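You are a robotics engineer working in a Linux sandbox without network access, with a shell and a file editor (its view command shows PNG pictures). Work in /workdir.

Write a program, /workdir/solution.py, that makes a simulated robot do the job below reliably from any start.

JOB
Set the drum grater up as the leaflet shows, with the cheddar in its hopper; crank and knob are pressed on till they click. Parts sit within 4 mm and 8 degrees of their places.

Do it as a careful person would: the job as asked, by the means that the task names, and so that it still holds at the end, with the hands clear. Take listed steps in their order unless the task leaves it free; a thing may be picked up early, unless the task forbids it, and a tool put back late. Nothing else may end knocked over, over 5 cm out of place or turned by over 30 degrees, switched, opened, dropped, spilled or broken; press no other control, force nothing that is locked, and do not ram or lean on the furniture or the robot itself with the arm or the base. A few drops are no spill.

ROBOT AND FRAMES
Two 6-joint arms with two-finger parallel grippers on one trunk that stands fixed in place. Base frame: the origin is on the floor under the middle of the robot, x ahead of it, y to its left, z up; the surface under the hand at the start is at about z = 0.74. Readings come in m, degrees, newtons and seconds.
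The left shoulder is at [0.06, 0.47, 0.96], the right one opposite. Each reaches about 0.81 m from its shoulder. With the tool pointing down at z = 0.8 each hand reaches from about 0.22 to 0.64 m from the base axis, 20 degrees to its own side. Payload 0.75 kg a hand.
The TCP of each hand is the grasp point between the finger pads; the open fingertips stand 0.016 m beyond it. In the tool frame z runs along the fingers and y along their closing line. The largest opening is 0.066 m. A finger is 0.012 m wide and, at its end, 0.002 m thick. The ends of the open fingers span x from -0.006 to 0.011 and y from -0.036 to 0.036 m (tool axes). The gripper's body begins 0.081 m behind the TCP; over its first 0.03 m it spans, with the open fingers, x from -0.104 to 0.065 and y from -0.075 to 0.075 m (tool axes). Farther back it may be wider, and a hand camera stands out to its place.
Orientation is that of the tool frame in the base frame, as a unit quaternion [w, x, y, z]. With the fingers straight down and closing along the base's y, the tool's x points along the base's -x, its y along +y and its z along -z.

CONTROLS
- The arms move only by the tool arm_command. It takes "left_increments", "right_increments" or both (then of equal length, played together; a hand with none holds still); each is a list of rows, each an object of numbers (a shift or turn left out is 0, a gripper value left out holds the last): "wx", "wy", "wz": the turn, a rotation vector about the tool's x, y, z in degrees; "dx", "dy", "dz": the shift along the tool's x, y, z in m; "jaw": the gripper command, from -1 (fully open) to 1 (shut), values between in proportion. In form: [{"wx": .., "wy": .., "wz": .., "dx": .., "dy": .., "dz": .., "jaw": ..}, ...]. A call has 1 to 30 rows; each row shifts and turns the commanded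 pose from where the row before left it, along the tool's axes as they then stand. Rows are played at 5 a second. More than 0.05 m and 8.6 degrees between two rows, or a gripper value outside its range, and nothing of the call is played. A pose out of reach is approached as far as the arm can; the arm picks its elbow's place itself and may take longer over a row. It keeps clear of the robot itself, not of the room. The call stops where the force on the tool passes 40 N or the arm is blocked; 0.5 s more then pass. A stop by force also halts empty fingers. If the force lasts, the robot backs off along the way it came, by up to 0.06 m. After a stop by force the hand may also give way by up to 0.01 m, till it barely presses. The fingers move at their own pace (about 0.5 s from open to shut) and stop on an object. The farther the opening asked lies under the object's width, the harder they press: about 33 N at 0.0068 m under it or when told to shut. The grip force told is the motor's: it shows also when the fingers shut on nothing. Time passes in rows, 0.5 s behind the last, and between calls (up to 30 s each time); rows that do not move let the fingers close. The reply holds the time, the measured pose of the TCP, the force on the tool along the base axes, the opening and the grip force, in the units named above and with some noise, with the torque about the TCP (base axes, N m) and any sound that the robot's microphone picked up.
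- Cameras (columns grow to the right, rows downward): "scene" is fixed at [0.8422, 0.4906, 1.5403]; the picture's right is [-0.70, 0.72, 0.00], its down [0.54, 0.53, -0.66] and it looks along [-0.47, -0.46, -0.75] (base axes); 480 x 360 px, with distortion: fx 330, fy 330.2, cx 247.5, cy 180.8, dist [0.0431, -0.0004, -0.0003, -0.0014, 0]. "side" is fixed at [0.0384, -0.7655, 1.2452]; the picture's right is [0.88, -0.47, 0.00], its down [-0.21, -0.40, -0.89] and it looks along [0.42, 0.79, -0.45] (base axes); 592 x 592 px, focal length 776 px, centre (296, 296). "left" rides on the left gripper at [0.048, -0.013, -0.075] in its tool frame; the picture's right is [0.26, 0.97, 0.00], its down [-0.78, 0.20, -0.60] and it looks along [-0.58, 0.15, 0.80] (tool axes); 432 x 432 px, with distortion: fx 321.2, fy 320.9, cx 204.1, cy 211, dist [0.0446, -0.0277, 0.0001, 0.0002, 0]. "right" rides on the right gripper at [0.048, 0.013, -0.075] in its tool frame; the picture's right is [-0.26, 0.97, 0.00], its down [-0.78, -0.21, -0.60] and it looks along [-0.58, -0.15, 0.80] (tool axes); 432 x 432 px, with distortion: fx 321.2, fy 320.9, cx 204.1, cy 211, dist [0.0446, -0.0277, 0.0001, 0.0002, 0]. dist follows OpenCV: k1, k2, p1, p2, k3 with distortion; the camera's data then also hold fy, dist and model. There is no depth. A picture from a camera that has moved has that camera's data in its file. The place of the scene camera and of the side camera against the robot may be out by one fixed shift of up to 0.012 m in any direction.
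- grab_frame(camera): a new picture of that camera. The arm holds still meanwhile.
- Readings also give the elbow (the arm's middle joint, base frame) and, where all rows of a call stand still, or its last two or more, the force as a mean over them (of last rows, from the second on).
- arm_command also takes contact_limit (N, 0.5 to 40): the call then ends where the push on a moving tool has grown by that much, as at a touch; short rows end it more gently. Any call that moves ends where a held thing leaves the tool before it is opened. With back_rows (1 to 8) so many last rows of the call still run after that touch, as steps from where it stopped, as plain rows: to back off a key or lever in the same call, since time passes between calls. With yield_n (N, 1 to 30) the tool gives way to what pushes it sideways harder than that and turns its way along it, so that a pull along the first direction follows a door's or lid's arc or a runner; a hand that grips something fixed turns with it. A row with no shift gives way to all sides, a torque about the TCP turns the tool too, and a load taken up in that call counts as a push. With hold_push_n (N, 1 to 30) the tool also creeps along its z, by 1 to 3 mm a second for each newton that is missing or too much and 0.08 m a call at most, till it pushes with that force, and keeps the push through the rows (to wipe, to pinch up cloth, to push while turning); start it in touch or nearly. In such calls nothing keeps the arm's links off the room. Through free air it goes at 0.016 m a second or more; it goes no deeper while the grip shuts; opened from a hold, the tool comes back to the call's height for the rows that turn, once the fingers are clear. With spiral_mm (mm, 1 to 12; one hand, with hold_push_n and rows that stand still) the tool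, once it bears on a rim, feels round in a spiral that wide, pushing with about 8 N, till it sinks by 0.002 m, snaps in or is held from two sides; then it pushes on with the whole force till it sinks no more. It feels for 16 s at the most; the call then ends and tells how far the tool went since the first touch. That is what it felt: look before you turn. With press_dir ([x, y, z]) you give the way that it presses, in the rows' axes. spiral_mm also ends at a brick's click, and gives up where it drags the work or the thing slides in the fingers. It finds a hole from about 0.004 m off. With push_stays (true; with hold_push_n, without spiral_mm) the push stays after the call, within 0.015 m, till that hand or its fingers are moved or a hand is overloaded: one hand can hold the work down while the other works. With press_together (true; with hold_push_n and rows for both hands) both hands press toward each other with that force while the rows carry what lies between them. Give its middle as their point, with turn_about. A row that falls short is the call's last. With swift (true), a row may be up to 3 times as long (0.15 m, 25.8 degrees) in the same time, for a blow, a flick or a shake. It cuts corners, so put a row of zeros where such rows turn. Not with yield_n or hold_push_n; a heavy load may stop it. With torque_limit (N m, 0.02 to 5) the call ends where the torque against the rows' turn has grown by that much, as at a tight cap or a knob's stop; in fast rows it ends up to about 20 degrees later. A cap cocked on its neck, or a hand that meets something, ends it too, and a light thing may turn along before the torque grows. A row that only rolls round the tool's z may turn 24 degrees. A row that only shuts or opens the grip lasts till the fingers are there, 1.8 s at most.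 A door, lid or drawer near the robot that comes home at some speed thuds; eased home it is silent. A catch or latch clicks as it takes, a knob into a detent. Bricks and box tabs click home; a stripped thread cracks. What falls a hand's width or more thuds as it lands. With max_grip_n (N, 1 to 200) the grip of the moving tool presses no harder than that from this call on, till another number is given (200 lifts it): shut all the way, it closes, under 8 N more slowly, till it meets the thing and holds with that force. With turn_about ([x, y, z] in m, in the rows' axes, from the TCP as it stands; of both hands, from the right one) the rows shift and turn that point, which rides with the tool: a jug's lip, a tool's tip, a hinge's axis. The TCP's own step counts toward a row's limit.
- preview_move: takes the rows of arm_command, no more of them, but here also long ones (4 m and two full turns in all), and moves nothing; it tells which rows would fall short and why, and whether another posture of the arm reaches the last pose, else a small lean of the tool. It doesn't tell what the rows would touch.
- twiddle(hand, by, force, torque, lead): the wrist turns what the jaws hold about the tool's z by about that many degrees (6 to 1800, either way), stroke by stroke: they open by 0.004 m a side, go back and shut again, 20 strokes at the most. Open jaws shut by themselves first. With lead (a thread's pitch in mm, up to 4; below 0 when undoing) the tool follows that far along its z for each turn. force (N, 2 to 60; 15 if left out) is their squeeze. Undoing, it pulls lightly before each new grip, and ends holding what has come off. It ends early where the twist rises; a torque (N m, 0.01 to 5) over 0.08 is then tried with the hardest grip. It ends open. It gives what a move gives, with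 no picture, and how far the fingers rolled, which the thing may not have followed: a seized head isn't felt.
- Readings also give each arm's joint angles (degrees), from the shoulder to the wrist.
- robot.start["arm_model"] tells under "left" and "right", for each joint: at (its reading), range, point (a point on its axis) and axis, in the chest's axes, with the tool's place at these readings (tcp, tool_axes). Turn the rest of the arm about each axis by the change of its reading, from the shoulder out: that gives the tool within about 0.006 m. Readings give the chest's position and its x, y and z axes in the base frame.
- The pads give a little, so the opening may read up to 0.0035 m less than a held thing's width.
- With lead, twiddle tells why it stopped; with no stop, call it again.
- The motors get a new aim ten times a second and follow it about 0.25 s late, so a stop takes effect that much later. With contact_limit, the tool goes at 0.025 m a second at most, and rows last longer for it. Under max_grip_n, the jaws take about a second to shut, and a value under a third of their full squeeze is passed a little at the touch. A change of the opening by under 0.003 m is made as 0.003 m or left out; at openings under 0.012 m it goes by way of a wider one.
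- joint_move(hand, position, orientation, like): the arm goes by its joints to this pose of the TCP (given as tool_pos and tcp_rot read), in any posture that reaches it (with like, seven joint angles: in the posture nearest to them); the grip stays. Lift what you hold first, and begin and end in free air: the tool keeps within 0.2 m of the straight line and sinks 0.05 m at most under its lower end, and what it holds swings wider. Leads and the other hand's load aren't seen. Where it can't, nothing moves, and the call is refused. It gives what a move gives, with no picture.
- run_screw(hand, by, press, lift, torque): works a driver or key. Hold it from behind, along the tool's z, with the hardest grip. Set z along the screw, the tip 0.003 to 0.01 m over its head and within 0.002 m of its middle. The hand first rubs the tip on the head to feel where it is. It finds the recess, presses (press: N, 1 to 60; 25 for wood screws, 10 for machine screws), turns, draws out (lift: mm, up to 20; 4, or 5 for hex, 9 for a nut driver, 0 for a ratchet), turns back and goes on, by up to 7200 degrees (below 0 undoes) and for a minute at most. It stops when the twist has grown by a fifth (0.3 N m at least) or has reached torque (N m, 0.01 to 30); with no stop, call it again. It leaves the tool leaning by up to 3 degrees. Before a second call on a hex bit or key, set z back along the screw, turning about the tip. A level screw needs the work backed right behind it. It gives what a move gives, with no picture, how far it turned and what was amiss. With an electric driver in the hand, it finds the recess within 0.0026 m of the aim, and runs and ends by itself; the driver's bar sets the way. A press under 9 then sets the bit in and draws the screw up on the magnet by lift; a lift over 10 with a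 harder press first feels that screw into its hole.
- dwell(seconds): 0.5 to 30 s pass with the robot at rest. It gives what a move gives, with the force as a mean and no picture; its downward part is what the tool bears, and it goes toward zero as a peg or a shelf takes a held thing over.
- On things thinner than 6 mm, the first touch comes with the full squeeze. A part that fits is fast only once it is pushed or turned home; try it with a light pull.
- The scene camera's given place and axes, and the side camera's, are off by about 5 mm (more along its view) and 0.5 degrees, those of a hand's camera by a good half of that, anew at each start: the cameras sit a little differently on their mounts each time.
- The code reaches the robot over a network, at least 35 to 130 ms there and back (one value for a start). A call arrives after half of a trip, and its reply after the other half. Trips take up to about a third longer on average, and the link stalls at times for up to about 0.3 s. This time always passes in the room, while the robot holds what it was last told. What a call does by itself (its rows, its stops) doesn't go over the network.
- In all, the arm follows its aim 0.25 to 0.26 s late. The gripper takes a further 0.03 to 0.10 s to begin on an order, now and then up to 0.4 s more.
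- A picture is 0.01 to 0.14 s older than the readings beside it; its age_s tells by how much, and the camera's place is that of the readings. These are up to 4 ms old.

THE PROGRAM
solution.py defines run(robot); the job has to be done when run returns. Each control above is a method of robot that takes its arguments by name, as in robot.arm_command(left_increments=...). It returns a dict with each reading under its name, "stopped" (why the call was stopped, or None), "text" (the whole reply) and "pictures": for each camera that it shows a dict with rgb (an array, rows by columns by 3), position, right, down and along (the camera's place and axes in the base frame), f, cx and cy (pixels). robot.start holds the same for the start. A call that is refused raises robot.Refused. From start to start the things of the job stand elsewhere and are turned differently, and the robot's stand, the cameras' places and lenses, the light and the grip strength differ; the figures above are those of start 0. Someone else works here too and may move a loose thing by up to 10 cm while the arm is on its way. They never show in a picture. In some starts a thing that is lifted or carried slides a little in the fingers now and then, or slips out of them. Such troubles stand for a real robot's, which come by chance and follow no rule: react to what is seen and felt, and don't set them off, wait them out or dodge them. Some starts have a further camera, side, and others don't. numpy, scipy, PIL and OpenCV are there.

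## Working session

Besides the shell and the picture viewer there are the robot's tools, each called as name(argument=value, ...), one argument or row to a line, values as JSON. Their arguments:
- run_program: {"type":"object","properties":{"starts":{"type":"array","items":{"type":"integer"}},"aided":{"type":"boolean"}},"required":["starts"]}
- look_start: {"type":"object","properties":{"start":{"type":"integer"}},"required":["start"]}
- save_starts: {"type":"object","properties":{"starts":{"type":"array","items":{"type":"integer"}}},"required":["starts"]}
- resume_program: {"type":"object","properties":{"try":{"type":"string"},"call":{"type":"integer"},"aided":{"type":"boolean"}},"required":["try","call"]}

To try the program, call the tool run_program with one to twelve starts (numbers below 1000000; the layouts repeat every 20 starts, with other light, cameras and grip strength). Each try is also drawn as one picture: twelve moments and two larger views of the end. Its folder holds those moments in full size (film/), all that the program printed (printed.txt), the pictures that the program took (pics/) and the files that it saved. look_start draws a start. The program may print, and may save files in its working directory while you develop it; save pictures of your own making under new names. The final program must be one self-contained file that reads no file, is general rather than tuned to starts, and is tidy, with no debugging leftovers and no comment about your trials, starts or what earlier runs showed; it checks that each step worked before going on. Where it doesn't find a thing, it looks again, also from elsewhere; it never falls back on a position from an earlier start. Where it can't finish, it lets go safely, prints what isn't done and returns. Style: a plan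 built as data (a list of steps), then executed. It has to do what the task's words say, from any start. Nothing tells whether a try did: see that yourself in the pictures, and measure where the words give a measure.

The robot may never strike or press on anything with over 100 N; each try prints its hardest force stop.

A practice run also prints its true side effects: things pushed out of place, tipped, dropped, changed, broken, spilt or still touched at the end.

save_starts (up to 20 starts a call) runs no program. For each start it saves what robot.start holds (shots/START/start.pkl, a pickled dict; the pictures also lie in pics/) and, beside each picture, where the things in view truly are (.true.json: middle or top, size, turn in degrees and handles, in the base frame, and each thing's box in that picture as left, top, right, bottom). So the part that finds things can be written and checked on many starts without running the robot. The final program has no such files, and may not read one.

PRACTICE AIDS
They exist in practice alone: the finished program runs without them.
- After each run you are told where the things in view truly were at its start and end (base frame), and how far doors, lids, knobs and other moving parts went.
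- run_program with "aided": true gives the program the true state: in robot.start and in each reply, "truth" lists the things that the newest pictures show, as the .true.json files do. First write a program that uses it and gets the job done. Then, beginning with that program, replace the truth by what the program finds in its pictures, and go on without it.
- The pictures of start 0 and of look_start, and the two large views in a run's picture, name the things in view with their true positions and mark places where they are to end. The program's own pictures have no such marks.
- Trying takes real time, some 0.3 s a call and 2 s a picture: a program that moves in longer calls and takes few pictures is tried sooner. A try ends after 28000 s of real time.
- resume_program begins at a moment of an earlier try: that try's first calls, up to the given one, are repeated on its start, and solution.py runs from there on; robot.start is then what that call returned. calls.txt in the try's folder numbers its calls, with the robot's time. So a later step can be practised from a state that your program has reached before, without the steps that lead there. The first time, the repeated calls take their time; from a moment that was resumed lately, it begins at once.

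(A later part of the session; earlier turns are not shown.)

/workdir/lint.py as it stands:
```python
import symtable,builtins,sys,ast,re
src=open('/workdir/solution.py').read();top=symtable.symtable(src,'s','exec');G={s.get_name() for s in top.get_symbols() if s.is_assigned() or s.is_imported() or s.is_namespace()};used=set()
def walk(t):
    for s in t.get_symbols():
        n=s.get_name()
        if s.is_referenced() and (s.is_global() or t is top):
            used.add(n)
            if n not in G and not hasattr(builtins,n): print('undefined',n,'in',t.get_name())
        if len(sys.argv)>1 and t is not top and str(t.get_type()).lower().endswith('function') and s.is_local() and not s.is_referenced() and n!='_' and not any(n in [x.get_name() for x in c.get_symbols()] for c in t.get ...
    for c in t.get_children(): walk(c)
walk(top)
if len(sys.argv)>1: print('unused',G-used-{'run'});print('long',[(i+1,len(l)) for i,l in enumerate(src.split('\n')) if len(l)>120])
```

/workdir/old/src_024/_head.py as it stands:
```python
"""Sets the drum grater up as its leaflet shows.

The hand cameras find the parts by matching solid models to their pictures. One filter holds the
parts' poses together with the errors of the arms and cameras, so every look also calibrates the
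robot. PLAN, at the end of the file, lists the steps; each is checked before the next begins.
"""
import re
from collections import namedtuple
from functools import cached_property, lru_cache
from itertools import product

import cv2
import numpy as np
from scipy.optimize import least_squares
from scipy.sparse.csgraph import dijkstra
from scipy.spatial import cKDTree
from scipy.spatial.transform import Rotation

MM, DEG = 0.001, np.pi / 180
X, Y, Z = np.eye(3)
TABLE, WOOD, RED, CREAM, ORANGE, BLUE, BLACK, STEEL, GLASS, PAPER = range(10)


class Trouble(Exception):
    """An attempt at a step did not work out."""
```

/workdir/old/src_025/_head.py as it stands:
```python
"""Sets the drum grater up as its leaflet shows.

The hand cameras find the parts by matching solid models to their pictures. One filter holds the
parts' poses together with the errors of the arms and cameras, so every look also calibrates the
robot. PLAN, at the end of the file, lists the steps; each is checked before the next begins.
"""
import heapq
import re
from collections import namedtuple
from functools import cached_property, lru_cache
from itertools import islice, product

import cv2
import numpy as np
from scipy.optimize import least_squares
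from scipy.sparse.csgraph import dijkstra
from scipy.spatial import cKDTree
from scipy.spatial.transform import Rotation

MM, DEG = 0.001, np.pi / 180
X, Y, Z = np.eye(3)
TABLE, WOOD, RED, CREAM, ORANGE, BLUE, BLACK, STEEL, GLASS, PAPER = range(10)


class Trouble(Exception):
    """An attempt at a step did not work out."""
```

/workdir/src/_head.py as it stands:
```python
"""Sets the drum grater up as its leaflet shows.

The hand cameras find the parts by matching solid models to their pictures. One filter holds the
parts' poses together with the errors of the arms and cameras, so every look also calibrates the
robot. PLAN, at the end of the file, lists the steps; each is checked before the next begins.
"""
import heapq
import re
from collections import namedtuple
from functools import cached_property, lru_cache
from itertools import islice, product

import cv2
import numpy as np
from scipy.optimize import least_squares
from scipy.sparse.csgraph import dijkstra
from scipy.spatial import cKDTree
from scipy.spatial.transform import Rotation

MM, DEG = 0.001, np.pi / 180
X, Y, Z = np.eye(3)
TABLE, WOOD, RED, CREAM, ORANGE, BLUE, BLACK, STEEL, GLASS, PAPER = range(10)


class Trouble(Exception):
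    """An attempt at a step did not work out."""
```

```bash
cd /workdir && ls && wc -l src/* && cat build.sh && cat resume.txt 2>/dev/null
```

```text
__pycache__
b1.pkl
build.sh
dev.py
e1.py
ed.py
ex
fing.pkl
fitdim.py
g0.py
g1.py
kin0.py
lg.sh
lint.py
m2.py
mk.py
mont.py
old
pics
resume.txt
runs
shots
solution.py
src
start0
sv
t1.py
t10.py
t11.py
t12.py
t13.py
t14.py
t15.py
t16.py
t17.py
t18.py
t19.py
t2.py
t20.py
t21.py
t22.py
t23.py
t24.py
t25.py
t26.py
t27.py
t28.py
t3.py
t4.py
t5.py
t6.py
t7.py
t8.py
t9.py
v
x0.py
x1.py
    27 src/_head.py
   298 src/a_geom.py
    74 src/b_models.py
    65 src/c_kin.py
   139 src/d_belief.py
   252 src/e_vision.py
   279 src/f_find.py
   186 src/g_rig.py
   174 src/h_plan.py
   183 src/i_grasp.py
   196 src/j_see.py
   120 src/k_hand.py
    74 src/l_base.py
   239 src/m_fit.py
    71 src/y_dev.py
    84 src/z_main.py
  2461 total
#!/bin/bash
# build.sh dev [extra files] | final
cd /workdir
if [ "$1" = final ]; then cat src/_head.py src/[a-x]_*.py src/z_*.py | grep -v '#DEV' > solution.py
else shift; (echo "import os;os.environ['OPENBLAS_NUM_THREADS']='1'"; cat src/_head.py src/[a-z]_*.py "$@") > solution.py; fi
python3 -m py_compile solution.py
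python3 lint.py
/workdir/runs/025_start1/state_310.pk
```

```bash
cd /workdir && cat src/m_fit.py src/z_main.py
```

```text
# ---------------------------------------------------------------- fitting the parts

def take(rig, name):
    """Gets a part into a hand so that it can go onto its seat, turning it on the table if need be; returns its place."""
    belief, seat = rig.belief, SEATS[name]
    for other in set(map(belief.load, SIDES)) - {name, None}:
        put_aside(rig, other)
    for _ in range(5):
        goal = seat_pose(belief, name) @ shift(*seat.out * seat.left)
        if not belief.carrier(name):
            locate(rig, name)
            pick(rig, name, plan_move(belief, name, [goal]))
        move = plan_move(belief, name, [goal], rig.grasps[belief.carrier(name)])
        if move.final:
            dev_save(rig, name)  #DEV
            return seat.pose @ inv(goal) @ move.end
        set_down(rig, name, move.end)
    raise Trouble(f'the {name} does not come to lie right')


def watch(rig, name, sides):
    """Looks at a held part and at the grater; both have to be about where they were."""
    belief, seat = rig.belief, SEATS[name]
    held = belief.value[name]
    shaken(belief, seat.on)
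    seen = check_hold(rig, name, sides)
    if rig.doubtful & set(belief.lineage(seat.on)):
        raise Trouble('the grater is no longer as it was')
    if not seen:
        rig.doubtful.add(name)
    if not seen or np.any(np.array(offset(name, held, belief.value[name])) > (6 * MM, 10)):
        raise Trouble(f'the {name} has shifted in the fingers')


def given_way(rig, name, sides):
    """How far the cameras see a part of the loosely stacked grater pushed from where it stood."""
    trial, views = rig.belief.copy(), [rig.look(side) for side in sides]
    trial.loosen('post', spread(1, 4), trial.pose('post'))
    shaken(trial, name, 1)
    refine(trial, views, trial.lineage(name), (12, 8, 5, 3, 1.5))
    dev_views(trial, views, 'given')  #DEV
    say('   given way', delta(trial.pose(name), rig.belief.pose(name)) / spread(1, 1))  #DEV
    return middle(name, trial.pose(name)) - middle(name, rig.belief.pose(name))


class Fitting:
    """A part on its way into its seat. It begins held just before the seat, watched by both cameras."""

    def __init__(self, rig, name):
        self.rig, self.name, self.seat, self.place = rig, name, SEATS[name], take(rig, name)
        belief, self.side = rig.belief, rig.belief.carrier(name)
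        travel(rig, self.side, belief.joints_for(self.side, tool_for(belief, name, self.at(self.seat.depth + HOVER))))
        points = apply(self.at(self.seat.depth + HOVER / 3), self.seat.nose + np.c_[circle(0.02, 6), np.zeros(6)])
        eye = belief.pose((self.side, 'mount'))[:3, 3]
        helped = aim(rig, [OTHER[self.side]], points, 0.16, [eye], rise=30, without=[name])
        self.sides = list(SIDES) if helped else [self.side]
        watch(rig, name, self.sides)

    def at(self, left):
        """The part's pose with some of its way in still left."""
        return self.rig.belief.pose(self.seat.on) @ self.place @ shift(*self.seat.out * left)

    def slide_to(self, left):
        self.rig.slide(self.side, tool_for(self.rig.belief, self.name, self.at(left)), 0.04)

    def short_of(self, left):
        """How far the part has stayed short of a point on its way, not counting what the grater has given."""
        goal, nose = self.at(left), self.seat.nose
        out, off = goal[:3, :3] @ self.seat.out, apply(self.rig.belief.pose(self.name), nose) - apply(goal, nose)
        say('   short', self.name, left, off @ goal[:3, :3] / MM, self.rig.arms[self.side].force)  #DEV
        if np.linalg.norm(np.cross(off, out)) > 4.5 * MM:
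            return np.inf
        given = -given_way(self.rig, self.seat.on, self.sides) @ out if self.name in ('drum', 'knob') else 0
        return off @ out + max(given - 1.5 * MM, 0)

    def dip(self, left, nose, aside):
        """Aims a point of the part at a narrow place and dips it in; tells whether it went in."""
        rig, belief, arm = self.rig, self.rig.belief, self.rig.arms[self.side]
        mouth, depth = self.at(left - 0.5 * MM) @ shift(*aside), min(left, 7 * MM)
        out, point = mouth[:3, :3] @ self.seat.out, apply(mouth, nose)
        J = jacobian(self.side, arm.q + belief.value[self.side, 'joints'], point)
        step = stroke(J, out)
        start = moved(mouth, J[:3] @ step * 4.5 * MM)
        where = frame(apply(start, nose), J[:3] @ step, start[:3, 1])
        rig.steer(self.side, tool_for(belief, self.name, start), where, spread((0.7, 0.7, 2), 1.5), 6)
        ahead = (apply(belief.pose(self.name), nose) - point) @ out + depth + MM
        say('   stroke', np.degrees(step * ahead), J[:3] @ step)  #DEV
        rig.send({self.side: arm.orders(paced(self.side, [arm.q, arm.q - step * ahead], 0.03))})
        return self.short_of(left) < -min(left - 2.2 * MM, 3.5 * MM)

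    def lead_on(self):
        """Leads the part on as far as the hand is to take it; tells whether it got there."""
        for beyond in (2 * MM, 5 * MM, 8 * MM):
            goal = self.at(self.seat.left)
            advance(self.rig, self.name, goal, goal[:3, :3] @ self.seat.out, beyond)
            short = self.short_of(self.seat.left)
            if not 1.5 * MM < short < 0.012 - beyond:
                break
        return short < 1.5 * MM or self.name in self.rig.clicked

    def insert(self):
        """Tries the part at each narrow place till it passes, and lets go of it in its seat; else draws it out again."""
        gates, misses = [(self.seat.depth, self.seat.nose)] + [SHAFT_HOLE] * (self.name == 'drum'), 0
        try:
            while gates:
                if misses == 7:
                    self.rig.doubtful.add(self.name)
                    raise Trouble(f'the {self.name} does not go in')
                self.slide_to(gates[0][0] + 4.5 * MM)
                watch(self.rig, self.name, self.sides)
                if self.dip(*gates[0], rot(2, 137 * misses) @ X * MM * (misses > 1)) and (gates[1:] or self.lead_on()):
                    gates.pop(0)
                else:
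                    misses += 1
                    say('MISS', self.name, len(gates))  #DEV
        finally:
            if gates and self.rig.belief.carrier(self.name) and self.name not in self.rig.clicked:
                self.slide_to(self.seat.depth + HOVER / 2)
        release(self.rig, self.name, self.seat.on)


def confirm(rig, name, sides=()):
    """Sees that a part lies in its seat, looking closer if need be; one that does not is taken as loose again."""
    belief, seat = rig.belief, SEATS[name]

    def rest():
        return moved(seat_pose(belief, name), -Z * DRUM_SAG * (name == 'drum'))

    def in_place():
        distance, angle = offset(name, belief.pose(name), rest())
        say('FIT', name, round(distance / MM, 1), round(angle, 1))  #DEV
        return distance < 3.8 * MM and angle < 7.5

    shaken(belief, seat.on)
    if not (sides and not observe(rig, sides, [name]) and in_place() or examine(rig, name) and in_place()):
        if name not in belief.parent.values() and name not in rig.clicked:
            belief.hang(name, None)
        raise Trouble(f'the {name} is not seen in its seat')
    belief.relabel(name, min(twins(name, 1), key=lambda twin: apart(belief.value[name] @ twin, seat.pose)[1]))
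    belief.tie(name, rest(), rest() @ shift(*SHAPES[name].middle), seat.play, seat.on)


def fit(rig, name):
    """Fits a part that its own weight keeps in its seat."""
    fitting = Fitting(rig, name)
    fitting.insert()
    rig.belief.value[name] = fitting.place
    confirm(rig, name, fitting.sides)


# ---------------------------------------------------------------- the push fits

def butt(rig, side, name, at, way, gap, without=()):
    """Sets the ends of the parted fingers before a face of a thing, so that they can push on it without a grip."""
    options = []
    for sign, angle in product((1, -1), range(-40, 41, 10)):
        corner = TIP + np.array([-4.5 * np.sign(angle), 0, 3]) * MM
        tool = frame(np.array(at) * MM, way, sign * Y) @ pose(rot(1, angle)) @ shift(*-corner)
        options.append(Grasp(tool, gap * MM - opening(0), (angle / 50) ** 2, True))
    reach(rig, side, name, handiest(rig.belief, name, options, [side], without)[1])


def back_drum(rig):
    """The left fingers keep the drum from being pushed out of the barrel."""
    butt(rig, 'left', 'barrel', (-50.5, 0, 49), X, 49, ['drum'])


def slide_on(rig, name):
    """Slides the crank or the knob on as far as it goes freely, and sees that it stays."""
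    rig.pressing, fitting = name, Fitting(rig, name)
    if name == 'crank':
        fitting.slide_to(fitting.seat.depth + 6 * MM)
        watch(rig, name, fitting.sides)
        back_drum(rig)
    fitting.insert()
    if name == 'crank':
        draw_back(rig, 'left')
    shaken(rig.belief, fitting.seat.on, 1)
    if observe(rig, fitting.sides, [name], spread(2, 5)) and not examine(rig, name):
        rig.belief.hang(name, None)
        raise Trouble(f'the {name} has not stayed on')
    say('SLID', name, delta(rig.belief.value[name], fitting.place) / spread(1, 1))  #DEV


def press_together(rig, name):
    """Pushes the hands toward each other, ever harder, till a part clicks; each hand keeps its place meanwhile."""
    belief = rig.belief
    out = seat_pose(belief, name)[:3, :3] @ SEATS[name].out
    places = {side: belief.pose(side) @ shift(*TIP) for side in SIDES}
    for _ in range(13):
        tips, orders = {side: belief.pose(side) @ shift(*TIP) for side in SIDES}, {}
        misses = {side: delta(places[side], tips[side]) for side in SIDES}
        closed = out @ (misses['right'] - misses['left'])[:3]
        say('   press', _, *(m[:3] / MM for m in misses.values()), round(closed / MM, 1), *(a.force for a in rig.arms.values()))  #DEV
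        if name in rig.clicked or closed > 0.014:
            break
        misses['right'][:3] -= out * closed
        for side, arm in rig.arms.items():
            J = jacobian(side, arm.q, tips[side][:3, 3])
            step = 0.7 * np.linalg.solve(J, misses[side]) - J[:3].T @ out * 3 * SIDES[side] / STIFFNESS
            orders[side] = [arm.told + step / 2, arm.told + step]
        rig.send(orders)
    rig.relax(*SIDES)


def note_click(rig, name):
    if name not in rig.clicked:
        rig.doubtful.add(name)
        raise Trouble(f'the {name} has not clicked')
    rig.belief.add(name, SEATS[name].pose, SEATS[name].play, SEATS[name].on)
    shaken(rig.belief, 'drum', 1.5)
    observe(rig, SIDES)


def press_crank(rig, name):
    """The right fingers press on the crank's hub while the left ones back the drum."""
    rig.pressing = name
    back_drum(rig)
    butt(rig, 'right', name, (-31, 0, 17), -Z, 14)
    press_together(rig, name)
    for side in SIDES:
        draw_back(rig, side)
    note_click(rig, name)


def press_knob(rig, name):
    """The fingers close over knob and crank together, which loads nothing else."""
    belief, rig.pressing = rig.belief, name
    width = max(belief.value[name][2, 3], 0.012) + 0.033
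    options = [Grasp(tool, width, lower / 4, True) for lower in (0, 2, 4)
               for tool in tools_round(Pinch((31 + lower, 0, width / 2 / MM), Z, width / MM), step=4)]
    side, grasp = handiest(belief, 'crank', options, ['right'], [name, 'left'])
    reach(rig, side, 'crank', grasp)
    rig.grip(side, 0)
    say('VISE', rig.clicked, rig.arms[side].gap, width, DEV['grip'][side])  #DEV
    back_off(rig, side, width)
    note_click(rig, name)


# ---------------------------------------------------------------- the plan

Step = namedtuple('Step', 'words part do done')


def in_seat(rig, name):
    return seated(rig.belief, name)


def pressed_on(rig, name):
    return name in rig.clicked and seated(rig.belief, name)


PLAN = [
    Step('stand the base as the leaflet shows it', 'base', place_base, base_placed),
    Step('set the bowl in the ring of the base', 'bowl', fit, in_seat),
    Step('stand the post in the socket', 'post', fit, in_seat),
    Step('set the barrel on the post', 'barrel', fit, in_seat),
    Step('slide the drum into the barrel', 'drum', fit, in_seat),
    Step('slide the crank onto the shaft', 'crank', slide_on, in_seat),
    Step('press the crank on till it clicks', 'crank', press_crank, pressed_on),
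    Step('slide the knob onto the pin', 'knob', slide_on, in_seat),
    Step('press the knob on till it clicks', 'knob', press_knob, pressed_on),
    Step('set the hopper in the barrel', 'hopper', fit, in_seat),
    Step('put the cheddar into the hopper', 'cheddar', fit, in_seat),
    Step('set the pusher on the cheddar', 'pusher', fit, in_seat),
]
ATTEMPTS = 6


def recover(rig):
    """Takes the push out of the arms, notes what has fallen, and draws empty hands back."""
    belief = rig.belief
    rig.relax(*SIDES)
    for side, arm in rig.arms.items():
        if not belief.load(side) or has_slipped(rig, side):
            if Room(belief, side).margin_at(arm.q, arm.gap) < 0.012:
                draw_back(rig, side)


def attempt(rig, action, *details):
    """Tries something; if it does not work out, says why and gets the robot clear."""
    try:
        action(rig, *details)
    except (Trouble, rig.robot.Refused) as trouble:
        print(f'Trouble: {trouble}')
        say('TROUBLE', DEV['calls'], trouble)  #DEV
        if action is not recover:
            attempt(rig, recover)


def clear_doubt(rig, name):
    """Looks after a thing that was not seen where it should be."""
    say('doubt', name)  #DEV
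    if rig.belief.carrier(name):
        put_aside(rig, name)
    else:
        (find_slab if name in SLABS else confirm if seated(rig.belief, name) else locate)(rig, name)


def withdraw(rig, side):
    """Sets down what a hand still holds, and takes it clear of the table."""
    if rig.belief.load(side):
        put_aside(rig, rig.belief.load(side))
    travel(rig, side, HOME, OPEN)


def run(robot):
    rig, tries = Rig(robot), []
    if not dev_load(rig):
        survey(rig)
    while (step := next((step for step in PLAN if not step.done(rig, step.part)), None)) and tries.count(step) < ATTEMPTS:
        dev_save(rig, step.part)  #DEV
        for name in sorted(rig.doubtful):
            attempt(rig, clear_doubt, name)
        if all(earlier.done(rig, earlier.part) for earlier in PLAN[:PLAN.index(step)]):
            attempt(rig, step.do, step.part)
        tries.append(step)
    dev_save(rig, 'end')  #DEV
    for side in (*SIDES, *SIDES):
        attempt(rig, withdraw, side)
    dev_score(rig)  #DEV
    undone = [step.words for step in PLAN if not step.done(rig, step.part)]
    print('Not done: ' + '; '.join(undone) if undone else 'The grater is set up.')
```

```bash
cd /workdir && cat src/y_dev.py && cat src/b_models.py && cat src/i_grasp.py
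```

```text
VERB=[True];PRIOR=[None]
def say(*a):
    if VERB[0]==2:
        with open('log.txt','a') as f: print(' '.join(map(str,a)).replace('np.float64','').replace('np.int32','').replace('np.int64',''),file=f)
    elif VERB[0]: print(*a)
def overlay(b,v,sc=1.5,names=None):
    im=cv2.resize((255*np.clip(v.rgb[:,:,::-1]/210.,0,1)**.8).astype(np.uint8),None,fx=sc,fy=sc,interpolation=cv2.INTER_CUBIC)
    for t in traces_in(b,v,b.things+[v.side] if names is None else names,1):
        for x,y in (t.uv+0.5)*sc-0.5: cv2.circle(im,(int(x*16),int(y*16)),8,(0,255,0),-1,cv2.LINE_AA,4)
    return im[::-1,::-1].copy()
def align(b,TR):
    ns=[n for n in b.things if n in TR and n not in('leaflet',) and b.carrier(n) is None]
    A=np.array([middle(n,b.pose(n))[:2] for n in ns]);B=np.array([TR[n]['centre'][:2] for n in ns])
    x=least_squares(lambda x:np.r_[((A-[.4,0])@hinge(2,x[2])[:2,:2].T+[.4,0]+x[:2]-B).ravel(),x[2]*0.01],np.r_[np.median(B-A,0),0],loss='cauchy',f_scale=.001).x
    return shift(x[0],x[1],0)@about(np.array([.4,0,0]),hinge(2,x[2]))
import pickle,time
np.set_printoptions(suppress=True,linewidth=200,precision=2)
NM={'grater base':'base','grater post':'post','grater barrel':'barrel','grating drum':'drum','grater hopper':'hopper','cheddar block':'cheddar','grater pusher':'pusher','small blue bowl':'bowl','grater crank':'crank','grater knob':'knob','grater leaflet':'leaflet'}
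def tname(t): return NM.get(t['name']) or ('left board' if t['size'][2]>0.015 else 'right board')
T0=time.time();DEV=dict(calls=0,truth={},t=0)
def dev_log(*a):
    with open('log.pk','ab') as f: pickle.dump(a,f)
def dev_sent(rig,orders,last,reply,options):
    DEV['t']=reply['time_s'];DEV['grip']={h:reply[h+'_grasp_force'] for h in SIDES}
    if last:
        for h in orders: a=rig.arms[h];dev_log('sent',DEV['calls'],h,orders[h],a.told,None,a.q,options,{k:v for k,v in reply.items() if k not in('pictures','truth')})
    extra=[l for l in reply['text'].split('\n') if l and not l.startswith(('left_','right_','left joints','right joints','time_s','chest','truth','stops so far'))]
    extra=[l for l in extra if not l.lower().startswith(('played','all rows'))]
    if reply['stopped'] or extra: say('  !!',DEV['calls'],reply['stopped'],' / '.join(extra)[:400])
def dev_look(rig,side,q): dev_log('look',DEV['calls'],side,q,rig.arms[side].q)
class Spy:
    def __init__(s,r): s.r=r;s.start=r.start;s.Refused=r.Refused
    def __getattr__(s,k):
        def f(**kw):
            o=getattr(s.r,k)(**kw);DEV['calls']+=1
            if k=='grab_frame' and o.get('truth'): DEV['truth'].update({tname(t):t for t in o['truth']})
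            return o
        return f
def dev_views(b,views,tag,names=None):
    n=f"{DEV['calls']:03d}_{tag.replace(' ','')}";cv2.imwrite(n+'.jpg',np.hstack([overlay(b,v,1.5,names) for v in views]))
    pickle.dump(({**b.__dict__,'prior':PRIOR[0] and PRIOR[0].__dict__,'W':DEV.get('W')},[dict(side=v.side,rgb=v.rgb,f=v.focal[0],fy=v.focal[1],cx=v.centre[0],cy=v.centre[1],dist=v.lens,gain=v.gain,st={h:tuple(x) for h,x in v.stances.items()}) for v in views],DEV['truth']),open(n+'.pk','wb'))
def dev_err(b,names):
    TR=DEV['truth']
    if not TR: return ''
    W=DEV.get('W',np.eye(4))
    return ' '.join(f"{n}{((middle(n,W@b.pose(n))-TR[n]['centre'])*1000).round(1)} tilt {np.degrees(np.arccos(np.clip(b.pose(n)[2,2],-1,1))):.1f}/{TR[n]['tilt']}" for n in names if n in TR and n in b)
def dev_roll(b):
    T=b.pose('drum');t=DEV['truth'].get('drum');mine=(np.degrees(np.arctan2(T[2,0],T[2,1]))+45)%90-45
    if not t: return round(mine,1)
    h=np.diff(t['foot_top_z'])[0]-0.107*abs(np.cos(np.radians(t['tilt'])));return round(mine,1),round(np.degrees(np.arcsin(np.clip((h/.056)**2-1,0,1)))/2)
def dev_score(rig):
    if not DEV['truth']: return
    rig.robot.grab_frame(camera='scene');TR=DEV['truth'];nom={'base':np.eye(4)};out=[]
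    B=pose(rot(2,TR['base']['yaw']),(*TR['base']['centre'][:2],.74));B=min((B,B@pose(rot(2,180))),key=lambda B:apart(B,rig.belief.pose('base'))[1])
    for n,s in SEATS.items():
        nom[n]=nom[s.on]@s.pose;d=(apply(inv(B),TR[n]['centre'])-middle(n,nom[n]))*1000
        out.append(f"{n} {d[0]:.0f},{d[1]:.0f},{d[2]:.0f}"+(f" y{(TR[n]['yaw']-TR['base']['yaw']+45)%90-45:.0f}" if n in('post','barrel','hopper','cheddar','pusher') else '')+(f" t{TR[n]['tilt']}" if (TR[n]['tilt']+1)%90>2 else ''))
    say('SCORE base',TR['base']['yaw'],' | '.join(out),'roll',dev_roll(rig.belief),rig.clicked)
import copyreg
for c_ in (Stance,Grasp): copyreg.pickle(c_,lambda s:(tuple,(tuple(s),)))
def dev_save(rig,tag):
    pickle.dump((DEV,tag,rig.belief.__dict__,{h:a.__dict__ for h,a in rig.arms.items()},{k:v for k,v in rig.__dict__.items() if k not in('robot','belief','arms','views')}),open(f"state_{DEV['calls']:03d}.pk",'wb'));say('== state',tag,'call',DEV['calls'],'t',DEV['t'],'cpu',round(time.process_time()),'wall',round(time.time()-T0))
def dev_load(rig):
    import os
    rig.robot=Spy(rig.robot);VERB[0]=2;cv2.setNumThreads(1)
    if rig.robot.start['time_s']<1: return 0
    d,tag,b,a,r=pickle.load(open(open('/workdir/resume.txt').read().strip(),'rb'));DEV.update(d);rig.belief.__dict__.update(b);rig.__dict__.update(r)
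    rig.belief.stances={h:Stance(*s) for h,s in b['stances'].items()}
    rig.grasps={h:Grasp(*g) for h,g in rig.grasps.items()}
    for h in a: rig.arms[h].__dict__.update(a[h])
    return tag
# ---------------------------------------------------------------- the things

TABLE_TOP, BOARD_TOP = 0.74, 0.752
BORE = dict(at=(0, 50), axis=0)
BOARD = Shape(plate(WOOD, 270.3, 230.3, 12, 2, 11.2), spacing=8)
SHAPES = {
    'left board': BOARD,
    'right board': BOARD,
    'leaflet': Shape(wedge(PAPER, (-96, -94, -211, 211, 4), (54, 56, -211, 211, 266)), spacing=12),
    'base': Shape(plate(RED, 179.5, 111.5, 25, 3, 11),
                  disc(RED, 69, 11, 15.5, (-38, 0)), disc(None, 63.5, 11, 15.5, (-38, 0)),
                  block(RED, 41, 41, 11, 34.2, (40, 0)), block(None, 29.4, 29.4, 11, 34.2, (40, 0)), spacing=3.5),
    'bowl': Shape(disc(BLUE, 59, 0, 3.6), disc(BLUE, 59, 3.6, 8.7, grow=16, soft=True),
                  disc(BLUE, 75, 8.7, 17.4, grow=10, soft=True), disc(BLUE, 85, 17.4, 46, grow=7),
                  disc(None, 58, 6, 17.4, grow=20, soft=True), disc(None, 78, 17.4, 46, grow=7.5),
                  disc(None, 82, 36, 60), spacing=3.5, lathed=True),
    'post': Shape(block(CREAM, 26, 26, 0, 22), block(CREAM, 32, 32, 22, 62), block(CREAM, 22, 22, 62, 76.5),
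                  block(CREAM, 22, 22, 76.5, 78, grow=-3)),
    'barrel': Shape(disc(CREAM, 60, -35, -24, **BORE), disc(CREAM, 60, -24, 24, **BORE),
                    disc(CREAM, 60, 24, 41.7, **BORE), disc(CREAM, 60, 41.7, 43, grow=-2.6, **BORE),
                    block(CREAM, 48, 48, 68, 92), block(CREAM, 38, 38, 0, 17), block(CREAM, 31, 24, 17, 26),
                    disc(None, 54.5, -35, 37, **BORE), disc(None, 13, 37, 43, **BORE),
                    block(None, 43.5, 43.5, 82, 92), block(None, 37, 37, 50, 82), block(None, 25, 25, 0, 16.5)),
    'drum': Shape(disc(BLACK, 58, 0, 14), disc(STEEL, 50, 14, 77), disc(BLACK, 50, 77, 79),
                  disc(BLACK, 50, 79, 82, grow=-6), disc(STEEL, 10.5, 82, 94), block(STEEL, 8, 8, 94, 107),
                  disc(None, 44, 0, 75), lathed=True),
    'shaft': Shape(block(STEEL, 8, 8, 94, 105), block(STEEL, 8, 8, 105, 107, grow=-2), spacing=1),
    'crank': Shape(disc(BLACK, 24, 0, 16, (-31, 0)), disc(BLACK, 24, 0, 10, (31, 0)), block(BLACK, 62, 15, 0, 9.9),
                   disc(STEEL, 8, 10, 29.5, (31, 0)), block(None, 10.5, 10.5, 0, 16, (-31, 0)), spacing=2),
    'knob': Shape(disc(RED, 24, 0, 30), disc(RED, 24, 30, 33, grow=-6), disc(None, 10.7, 0, 21),
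                  spacing=1.5, lathed=True),
    'hopper': Shape(block(GLASS, 41.5, 41.5, 0, 10), block(GLASS, 46, 46, 10, 52), block(None, 36, 36, 0, 52)),
    'cheddar': Shape(block(ORANGE, 31.6, 31.6, 0.2, 41.8)),
    'pusher': Shape(block(CREAM, 34, 34, 0, 40), block(CREAM, 44, 44, 40, 44), disc(RED, 22, 44, 58),
                    disc(RED, 22, 58, 60, grow=-4)),
}
BOARDS = ('left board', 'right board')
ROUND = ('bowl', 'knob')
SQUARE = ('post', 'drum', 'hopper', 'cheddar', 'pusher')

# The ways in which a loose thing rests on a level surface, the usual one first.
UPRIGHT, LYING, UPTURNED = np.eye(3), rot(0, 90), rot(0, 180)
RESTS = {
    'bowl': [UPRIGHT],
    'cheddar': [UPRIGHT, LYING],
    'drum': [LYING, UPRIGHT],
    'crank': [LYING, UPRIGHT, rot(0, -90)],
    'barrel': [UPRIGHT, rot(1, 90), rot(1, -90), UPTURNED, LYING, rot(0, -90)],
    'pusher': [UPRIGHT, rot(0, 83)],
    'knob': [LYING, UPRIGHT, UPTURNED],
    'post': [UPRIGHT, LYING, UPTURNED],
    'hopper': [UPRIGHT, LYING, UPTURNED],
}


def twins(name, step=30):
    """The turns that leave a part looking and fitting the same."""
    angles = range(0, 360, step if name in ROUND else 90 if name in SQUARE else 360)
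    turns = [pose(rot(2, a)) for a in angles]
    if name == 'cheddar':
        turns += [T @ about(SHAPES[name].middle, UPTURNED) for T in turns]
    return turns


def offset(name, A, B):
    """How far, and by what angle, two poses of a part differ, its symmetries apart."""
    centre = shift(*SHAPES[name].middle)
    return min((apart(A @ twin @ centre, B @ centre) for twin in twins(name, 1)), key=lambda pair: pair[1])


def middle(name, T):
    return apply(T, SHAPES[name].middle)


# ---------------------------------------------------------------- grips and seats

Pinch = namedtuple('Pinch', 'at axis width cost seats', defaults=(0, True))
Grasp = namedtuple('Grasp', 'tool width cost seats')
Move = namedtuple('Move', 'side grasp start end final')
Seat = namedtuple('Seat', 'on pose out depth play nose left', defaults=((0, 0, 0), 0))
BACK_OFF, HOVER, LIFT = 0.045, 0.016, 0.03

# Where the fingertips may close on a part (mm in its own frame), along which line, and whether it can be seated so.
PINCHES = {
    'base': [Pinch((40, 0, 21), X, 41), Pinch((40, 0, 21), Y, 41)],
    'bowl': [Pinch((42.8, 0, 33), rot(1, 7) @ X, 3.5)],
    'post': [Pinch((0, 0, 45), X, 32), Pinch((0, 0, 70), X, 22, 1.5), Pinch((0, 0, 10), X, 26, 1.5, False)],
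    'barrel': [Pinch((0, 0, 80), Y, 48), Pinch((0, 0, 87), X, 48, 1.5), Pinch((0, 0, 9), X, 38, 1),
               Pinch((0, 0, 9), Y, 38, 1), Pinch((4, 0, 50), Y, 60, 2)],
    'drum': [Pinch((0, 0, 7), X, 58), Pinch((0, 0, 40), X, 50, 0.3, False), Pinch((25.5, 0, 9), X, 7, 2, False)],
    'crank': [Pinch((-31, 0, 9.5), Y, 24), Pinch((0, 0, 5), Z, 10, 0, False), Pinch((31, 0, 19), X, 8, 0, False)],
    'knob': [Pinch((0, 0, 19), X, 24), Pinch((0, 0, 16.5), Z, 33, 1.5, False)],
    'hopper': [Pinch((0, 0, 31), X, 46), Pinch((0, 0, 44), X, 46, 1), Pinch((20.5, 0, 42), X, 5, 2, False),
               Pinch((0, 0, 15), X, 46, 1, False), Pinch((20.5, 0, 15), X, 5, 2, False)],
    'cheddar': [Pinch((0, 0, 33), X, 31.6), Pinch((0, 0, 21), X, 31.6), Pinch((0, 0, 21), Z, 41.6, 1, False)],
    'pusher': [Pinch((0, 0, 52), X, 22, 0.3), Pinch((0, 0, 26), X, 34), Pinch((0, 0, 39), X, 44)],
}

# A part's place on the one below it, the way out of it in the part's own frame, how deep it goes in from the first
# touch, its play when seated, the point of it that has to find the way in, and what is left when the hand has led it in.
SEATS = {
    'bowl': Seat('base', shift(-0.038, 0, 0.012), Z, 0.004, spread((1.2, 1.2, 0.2), (0.2, 0.2, 30))),
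    'post': Seat('base', shift(0.040, 0, 0.012), Z, 0.022, spread((1.2, 1.2, 0.2), (0.2, 0.2, 3))),
    'barrel': Seat('post', shift(0, 0, 0.062), Z, 0.016, spread((1, 1, 0.2), (0.2, 0.2, 3))),
    'drum': Seat('barrel', pose(rot(1, 90), (-0.049, 0, 0.050)), -Z, 0.068, spread((0.3, 0.3, 1), (0.3, 0.3, 4)),
                 (0, 0, 0.082)),
    'crank': Seat('drum', shift(0.031, 0, 0.094), Z, 0.013, spread(0.3, 0.5), (-0.031, 0, 0), 0.002),
    'knob': Seat('crank', shift(0.031, 0, 0.010), Z, 0.020, spread(0.3, (0.5, 0.5, 30)), left=0.004),
    'hopper': Seat('barrel', shift(0, 0, 0.082), Z, 0.010, spread((0.6, 0.6, 0.2), (0.2, 0.2, 1.5))),
    'cheddar': Seat('hopper', shift(0, 0, -0.008), Z, 0.060, spread((1.2, 1.2, 0.5), 2), left=0.038),
    'pusher': Seat('hopper', shift(0, 0, 0.034), Z, 0.018, spread((0.7, 0.7, 0.5), 2), left=0.005),
}
SHAFT_HOLE = (0.021, (0, 0, 0.107))
DRUM_SAG = 1.3 * MM


def opening(width):
    return min(width + 0.016, OPEN)


def tools_round(pinch, ways=(1, -1), step=10):
    across = np.cross(pinch.axis, X if pinch.axis[1] else Y)
    return [frame(np.array(pinch.at) * MM, across, way * pinch.axis) @ pose(hinge(1, angle * DEG)) @ shift(*-TIP)
            for way, angle in product(ways, range(0, 360, step))]


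def tightness(margin, needed=1.5 * MM):
    return np.inf if margin < needed else (max(9 * MM - margin, 0) / (6 * MM)) ** 2


@lru_cache
def grasps(name):
    """The tool poses, in a part's frame, in which the fingers can come to close on it."""
    found = []
    for pinch in PINCHES[name]:
        mirrored = name in (*SQUARE, 'knob') and pinch.axis is X and not pinch.at[0]
        for tool in tools_round(pinch, (1,) if mirrored else (1, -1)):
            hand = np.vstack([BODY_CLOUD] + [apply(T, JAW_CLOUD) for T in fingers(np.eye(4), opening(pinch.width * MM))])
            coming = np.vstack([apply(tool @ shift(0, 0, -back), hand) for back in (0, 0.01, 0.02, 0.03)])
            closed = np.vstack([apply(inv(T), body_cloud(SHAPES[name])) for T in fingers(tool, pinch.width * MM)])
            if SHAPES[name].distance(coming).min() > 2.5 * MM and JAW.distance(closed).min() > -1.5 * MM:
                found.append(Grasp(tool, pinch.width * MM, pinch.cost, pinch.seats))
    return found


def handiest(belief, name, options, sides, without=()):
    """The hand and the grasp, of those given, that best suit a thing where it is."""
    best = (np.inf,)
    for side in sides:
        room = Room(belief, side, (name, *without))
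        for grasp in options:
            tools = np.array([belief.pose(name) @ grasp.tool @ shift(0, 0, -back) for back in (0, 0.02, BACK_OFF)])
            cost = strain(belief.joints_for(side, tools)).max() + grasp.cost
            if cost < best[0]:
                cost += tightness(min(room.margin(T, opening(grasp.width)) for T in tools))
                best = min(best, (cost, side, grasp), key=lambda option: option[0])
    if best[0] == np.inf:
        raise Trouble(f'there is no way to get at the {name}')
    say('handiest', name, best[:2], (belief.pose(name) @ best[2].tool)[:3, 2])  #DEV
    return best[1:]


def layovers(belief, name):
    """Poses at free spots in which a part may be put down on its way."""
    radius, area = SHAPES[name].radius, TABLE_GRID[::3, ::3].reshape(-1, 2)
    room = Room(belief, 'left', (name, 'right', *BOARDS))
    free = np.min([room.distances(np.c_[area, np.full(len(area), 0.77)], 0.15, floor=False) - 0.035,
                   beyond_slab('base', belief.pose('base'), area) - 0.04,
                   np.linalg.norm(area - belief.cradle, axis=1) - 0.04,
                   np.linalg.norm(area - workplace(belief)[:2, 3], axis=1) - 0.125]
                  + [np.abs(beyond_slab(board, belief.pose(board), area)) - 0.005 for board in BOARDS], 0) > radius
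    area = area[free & belief.over_table(area, radius + 0.03)]
    wishes = [middle(name, belief.pose(name))[:2]] + [(x, y * sign) for x, y in ((0.34, 0.3), (0.42, 0.5)) for sign in (1, -1)]
    spots = {tuple(area[np.linalg.norm(area - wish, axis=1).argmin()]) for wish in wishes if len(area)}
    poses = []
    for spot, rest in product(spots, RESTS[name]):
        for yaw in range(0, 360 // len(twins(name)) * (1 + (name == 'cheddar')) if rest is UPRIGHT else 360, 30):
            T = pose(rot(2, yaw) @ rest)
            height = floor_under(belief, np.array([spot]))[0] - apply(T, SHAPES[name].corners)[:, 2].min()
            poses.append(moved(T, np.r_[spot - middle(name, T)[:2], height]))
    return poses


def workplace(belief):
    """Where the base is best worked on: between the boards and near the robot, turned as in the leaflet."""
    room = np.min([beyond_slab(board, belief.pose(board), TABLE_AREA) for board in BOARDS], 0)
    cost = (np.linalg.norm(TABLE_AREA - (0.385, 0.03), axis=1) + 5 * np.maximum(0.11 - room, 0)
            + ~belief.over_table(TABLE_AREA, 0.09))
    return on_table(*TABLE_AREA[cost.argmin()], -np.pi / 2)


def seat_pose(belief, name):
    return belief.pose(SEATS[name].on) @ SEATS[name].pose


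def way_out(belief, name, T):
    """The shift that takes a part clear of a place: straight out of its seat if it sticks in that, else upward."""
    seat = SEATS[name]
    if seat.on in belief:
        home = seat_pose(belief, name)
        out, off = home[:3, :3] @ seat.out, middle(name, T) - middle(name, home)
        if np.linalg.norm(np.cross(off, out)) < 0.012 and -0.01 < off @ out < seat.depth + 5 * MM:
            return out * (seat.depth + HOVER - off @ out)
    return LIFT * Z


def plan_move(belief, name, goals, held=None):
    """The first of the moves that bring a part most easily to one of its goals, or with none to a free spot.

    The places are joined by the grasps that suit both; a grasp is checked in full only once it is chosen.
    """
    holder, options, turns = belief.carrier(name), list(grasps(name)), np.array(twins(name, 15))
    if holder:
        options.insert(0, Grasp(inv(belief.value[name]), belief.stances[holder].gap, 0, held.seats))
    places = np.array([belief.pose(name), *goals, *layovers(belief, name)])
    is_goal = (np.arange(len(places)) > 0) & (np.arange(len(places)) <= (len(goals) or np.inf))
    lifts = np.array([way_out(belief, name, T) for T in places])
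    shunned = [grasp.cost / 2 + 1.5 + belief.missed.count((name, grasp.width)) for grasp in options]
    tools = places[:, None, None] @ turns[:, None] @ np.array([grasp.tool for grasp in options])
    lowest = (tools[..., 2, :3] @ BODY.corners.T).min(-1) + tools[..., 2, 3]
    costs = np.stack([np.max([strain(belief.joints_for(side, T)) for T in
                              (tools, tools @ shift(0, 0, -BACK_OFF), moved(tools, lifts[:, None, None]))], 0)
                      + np.where(lowest < TABLE_TOP + 8 * MM, np.inf, shunned) for side in SIDES], 2)
    costs[1:len(goals) + 1, ..., [not grasp.seats for grasp in options]] = np.inf
    checked = np.zeros(costs.shape, bool)
    if holder:
        costs[0], checked[0] = np.inf, True
        costs[0, 0, list(SIDES).index(holder), 0] = 0
    rooms = [Room(belief, side, (name, OTHER[side])) for side in SIDES]

    def links_of(place):
        return (best[place] + best).reshape(len(best), -1).min(1)

    best = costs.min(1)
    links = np.array([links_of(place) for place in range(len(places))])
    for _ in range(1500):
        chain, legs = cheapest(links, np.flatnonzero(is_goal)), []
        if not chain:
            break
        for a, b in zip(chain, chain[1:]):
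            hand, k = np.unravel_index((best[a] + best[b]).argmin(), best.shape[1:])
            legs += [(place, costs[place, :, hand, k].argmin(), hand, k) for place in (a, b)]
        if all(checked[leg] for leg in legs):
            (_, first, hand, k), (place, second, _, _) = legs[:2]
            say('plan', name, chain, list(SIDES)[hand], [round(costs[leg], 2) for leg in legs], 'tool', tools[0, first, k, :3, 2], tools[place, second, k, :3, 2], options[k].width)  #DEV
            return Move(list(SIDES)[hand], options[k], turns[first], places[place] @ turns[second], is_goal[place])
        for leg in {leg for leg in legs if not checked[leg]}:
            place, turn, hand, k = leg
            T, gap = tools[place, turn, k], opening(options[k].width)
            margin = min(rooms[hand].margin(T, options[k].width),
                         *(rooms[hand].margin(U, gap) for U in (T, T @ shift(0, 0, -0.02), moved(T, lifts[place]))))
            costs[leg] += tightness(margin, -MM) if holder and k == 0 else tightness(margin)
            checked[leg], best[place] = True, costs[place].min(0)
            links[place] = links[:, place] = links_of(place)
    raise Trouble(f'there is no way to handle the {name}')
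```

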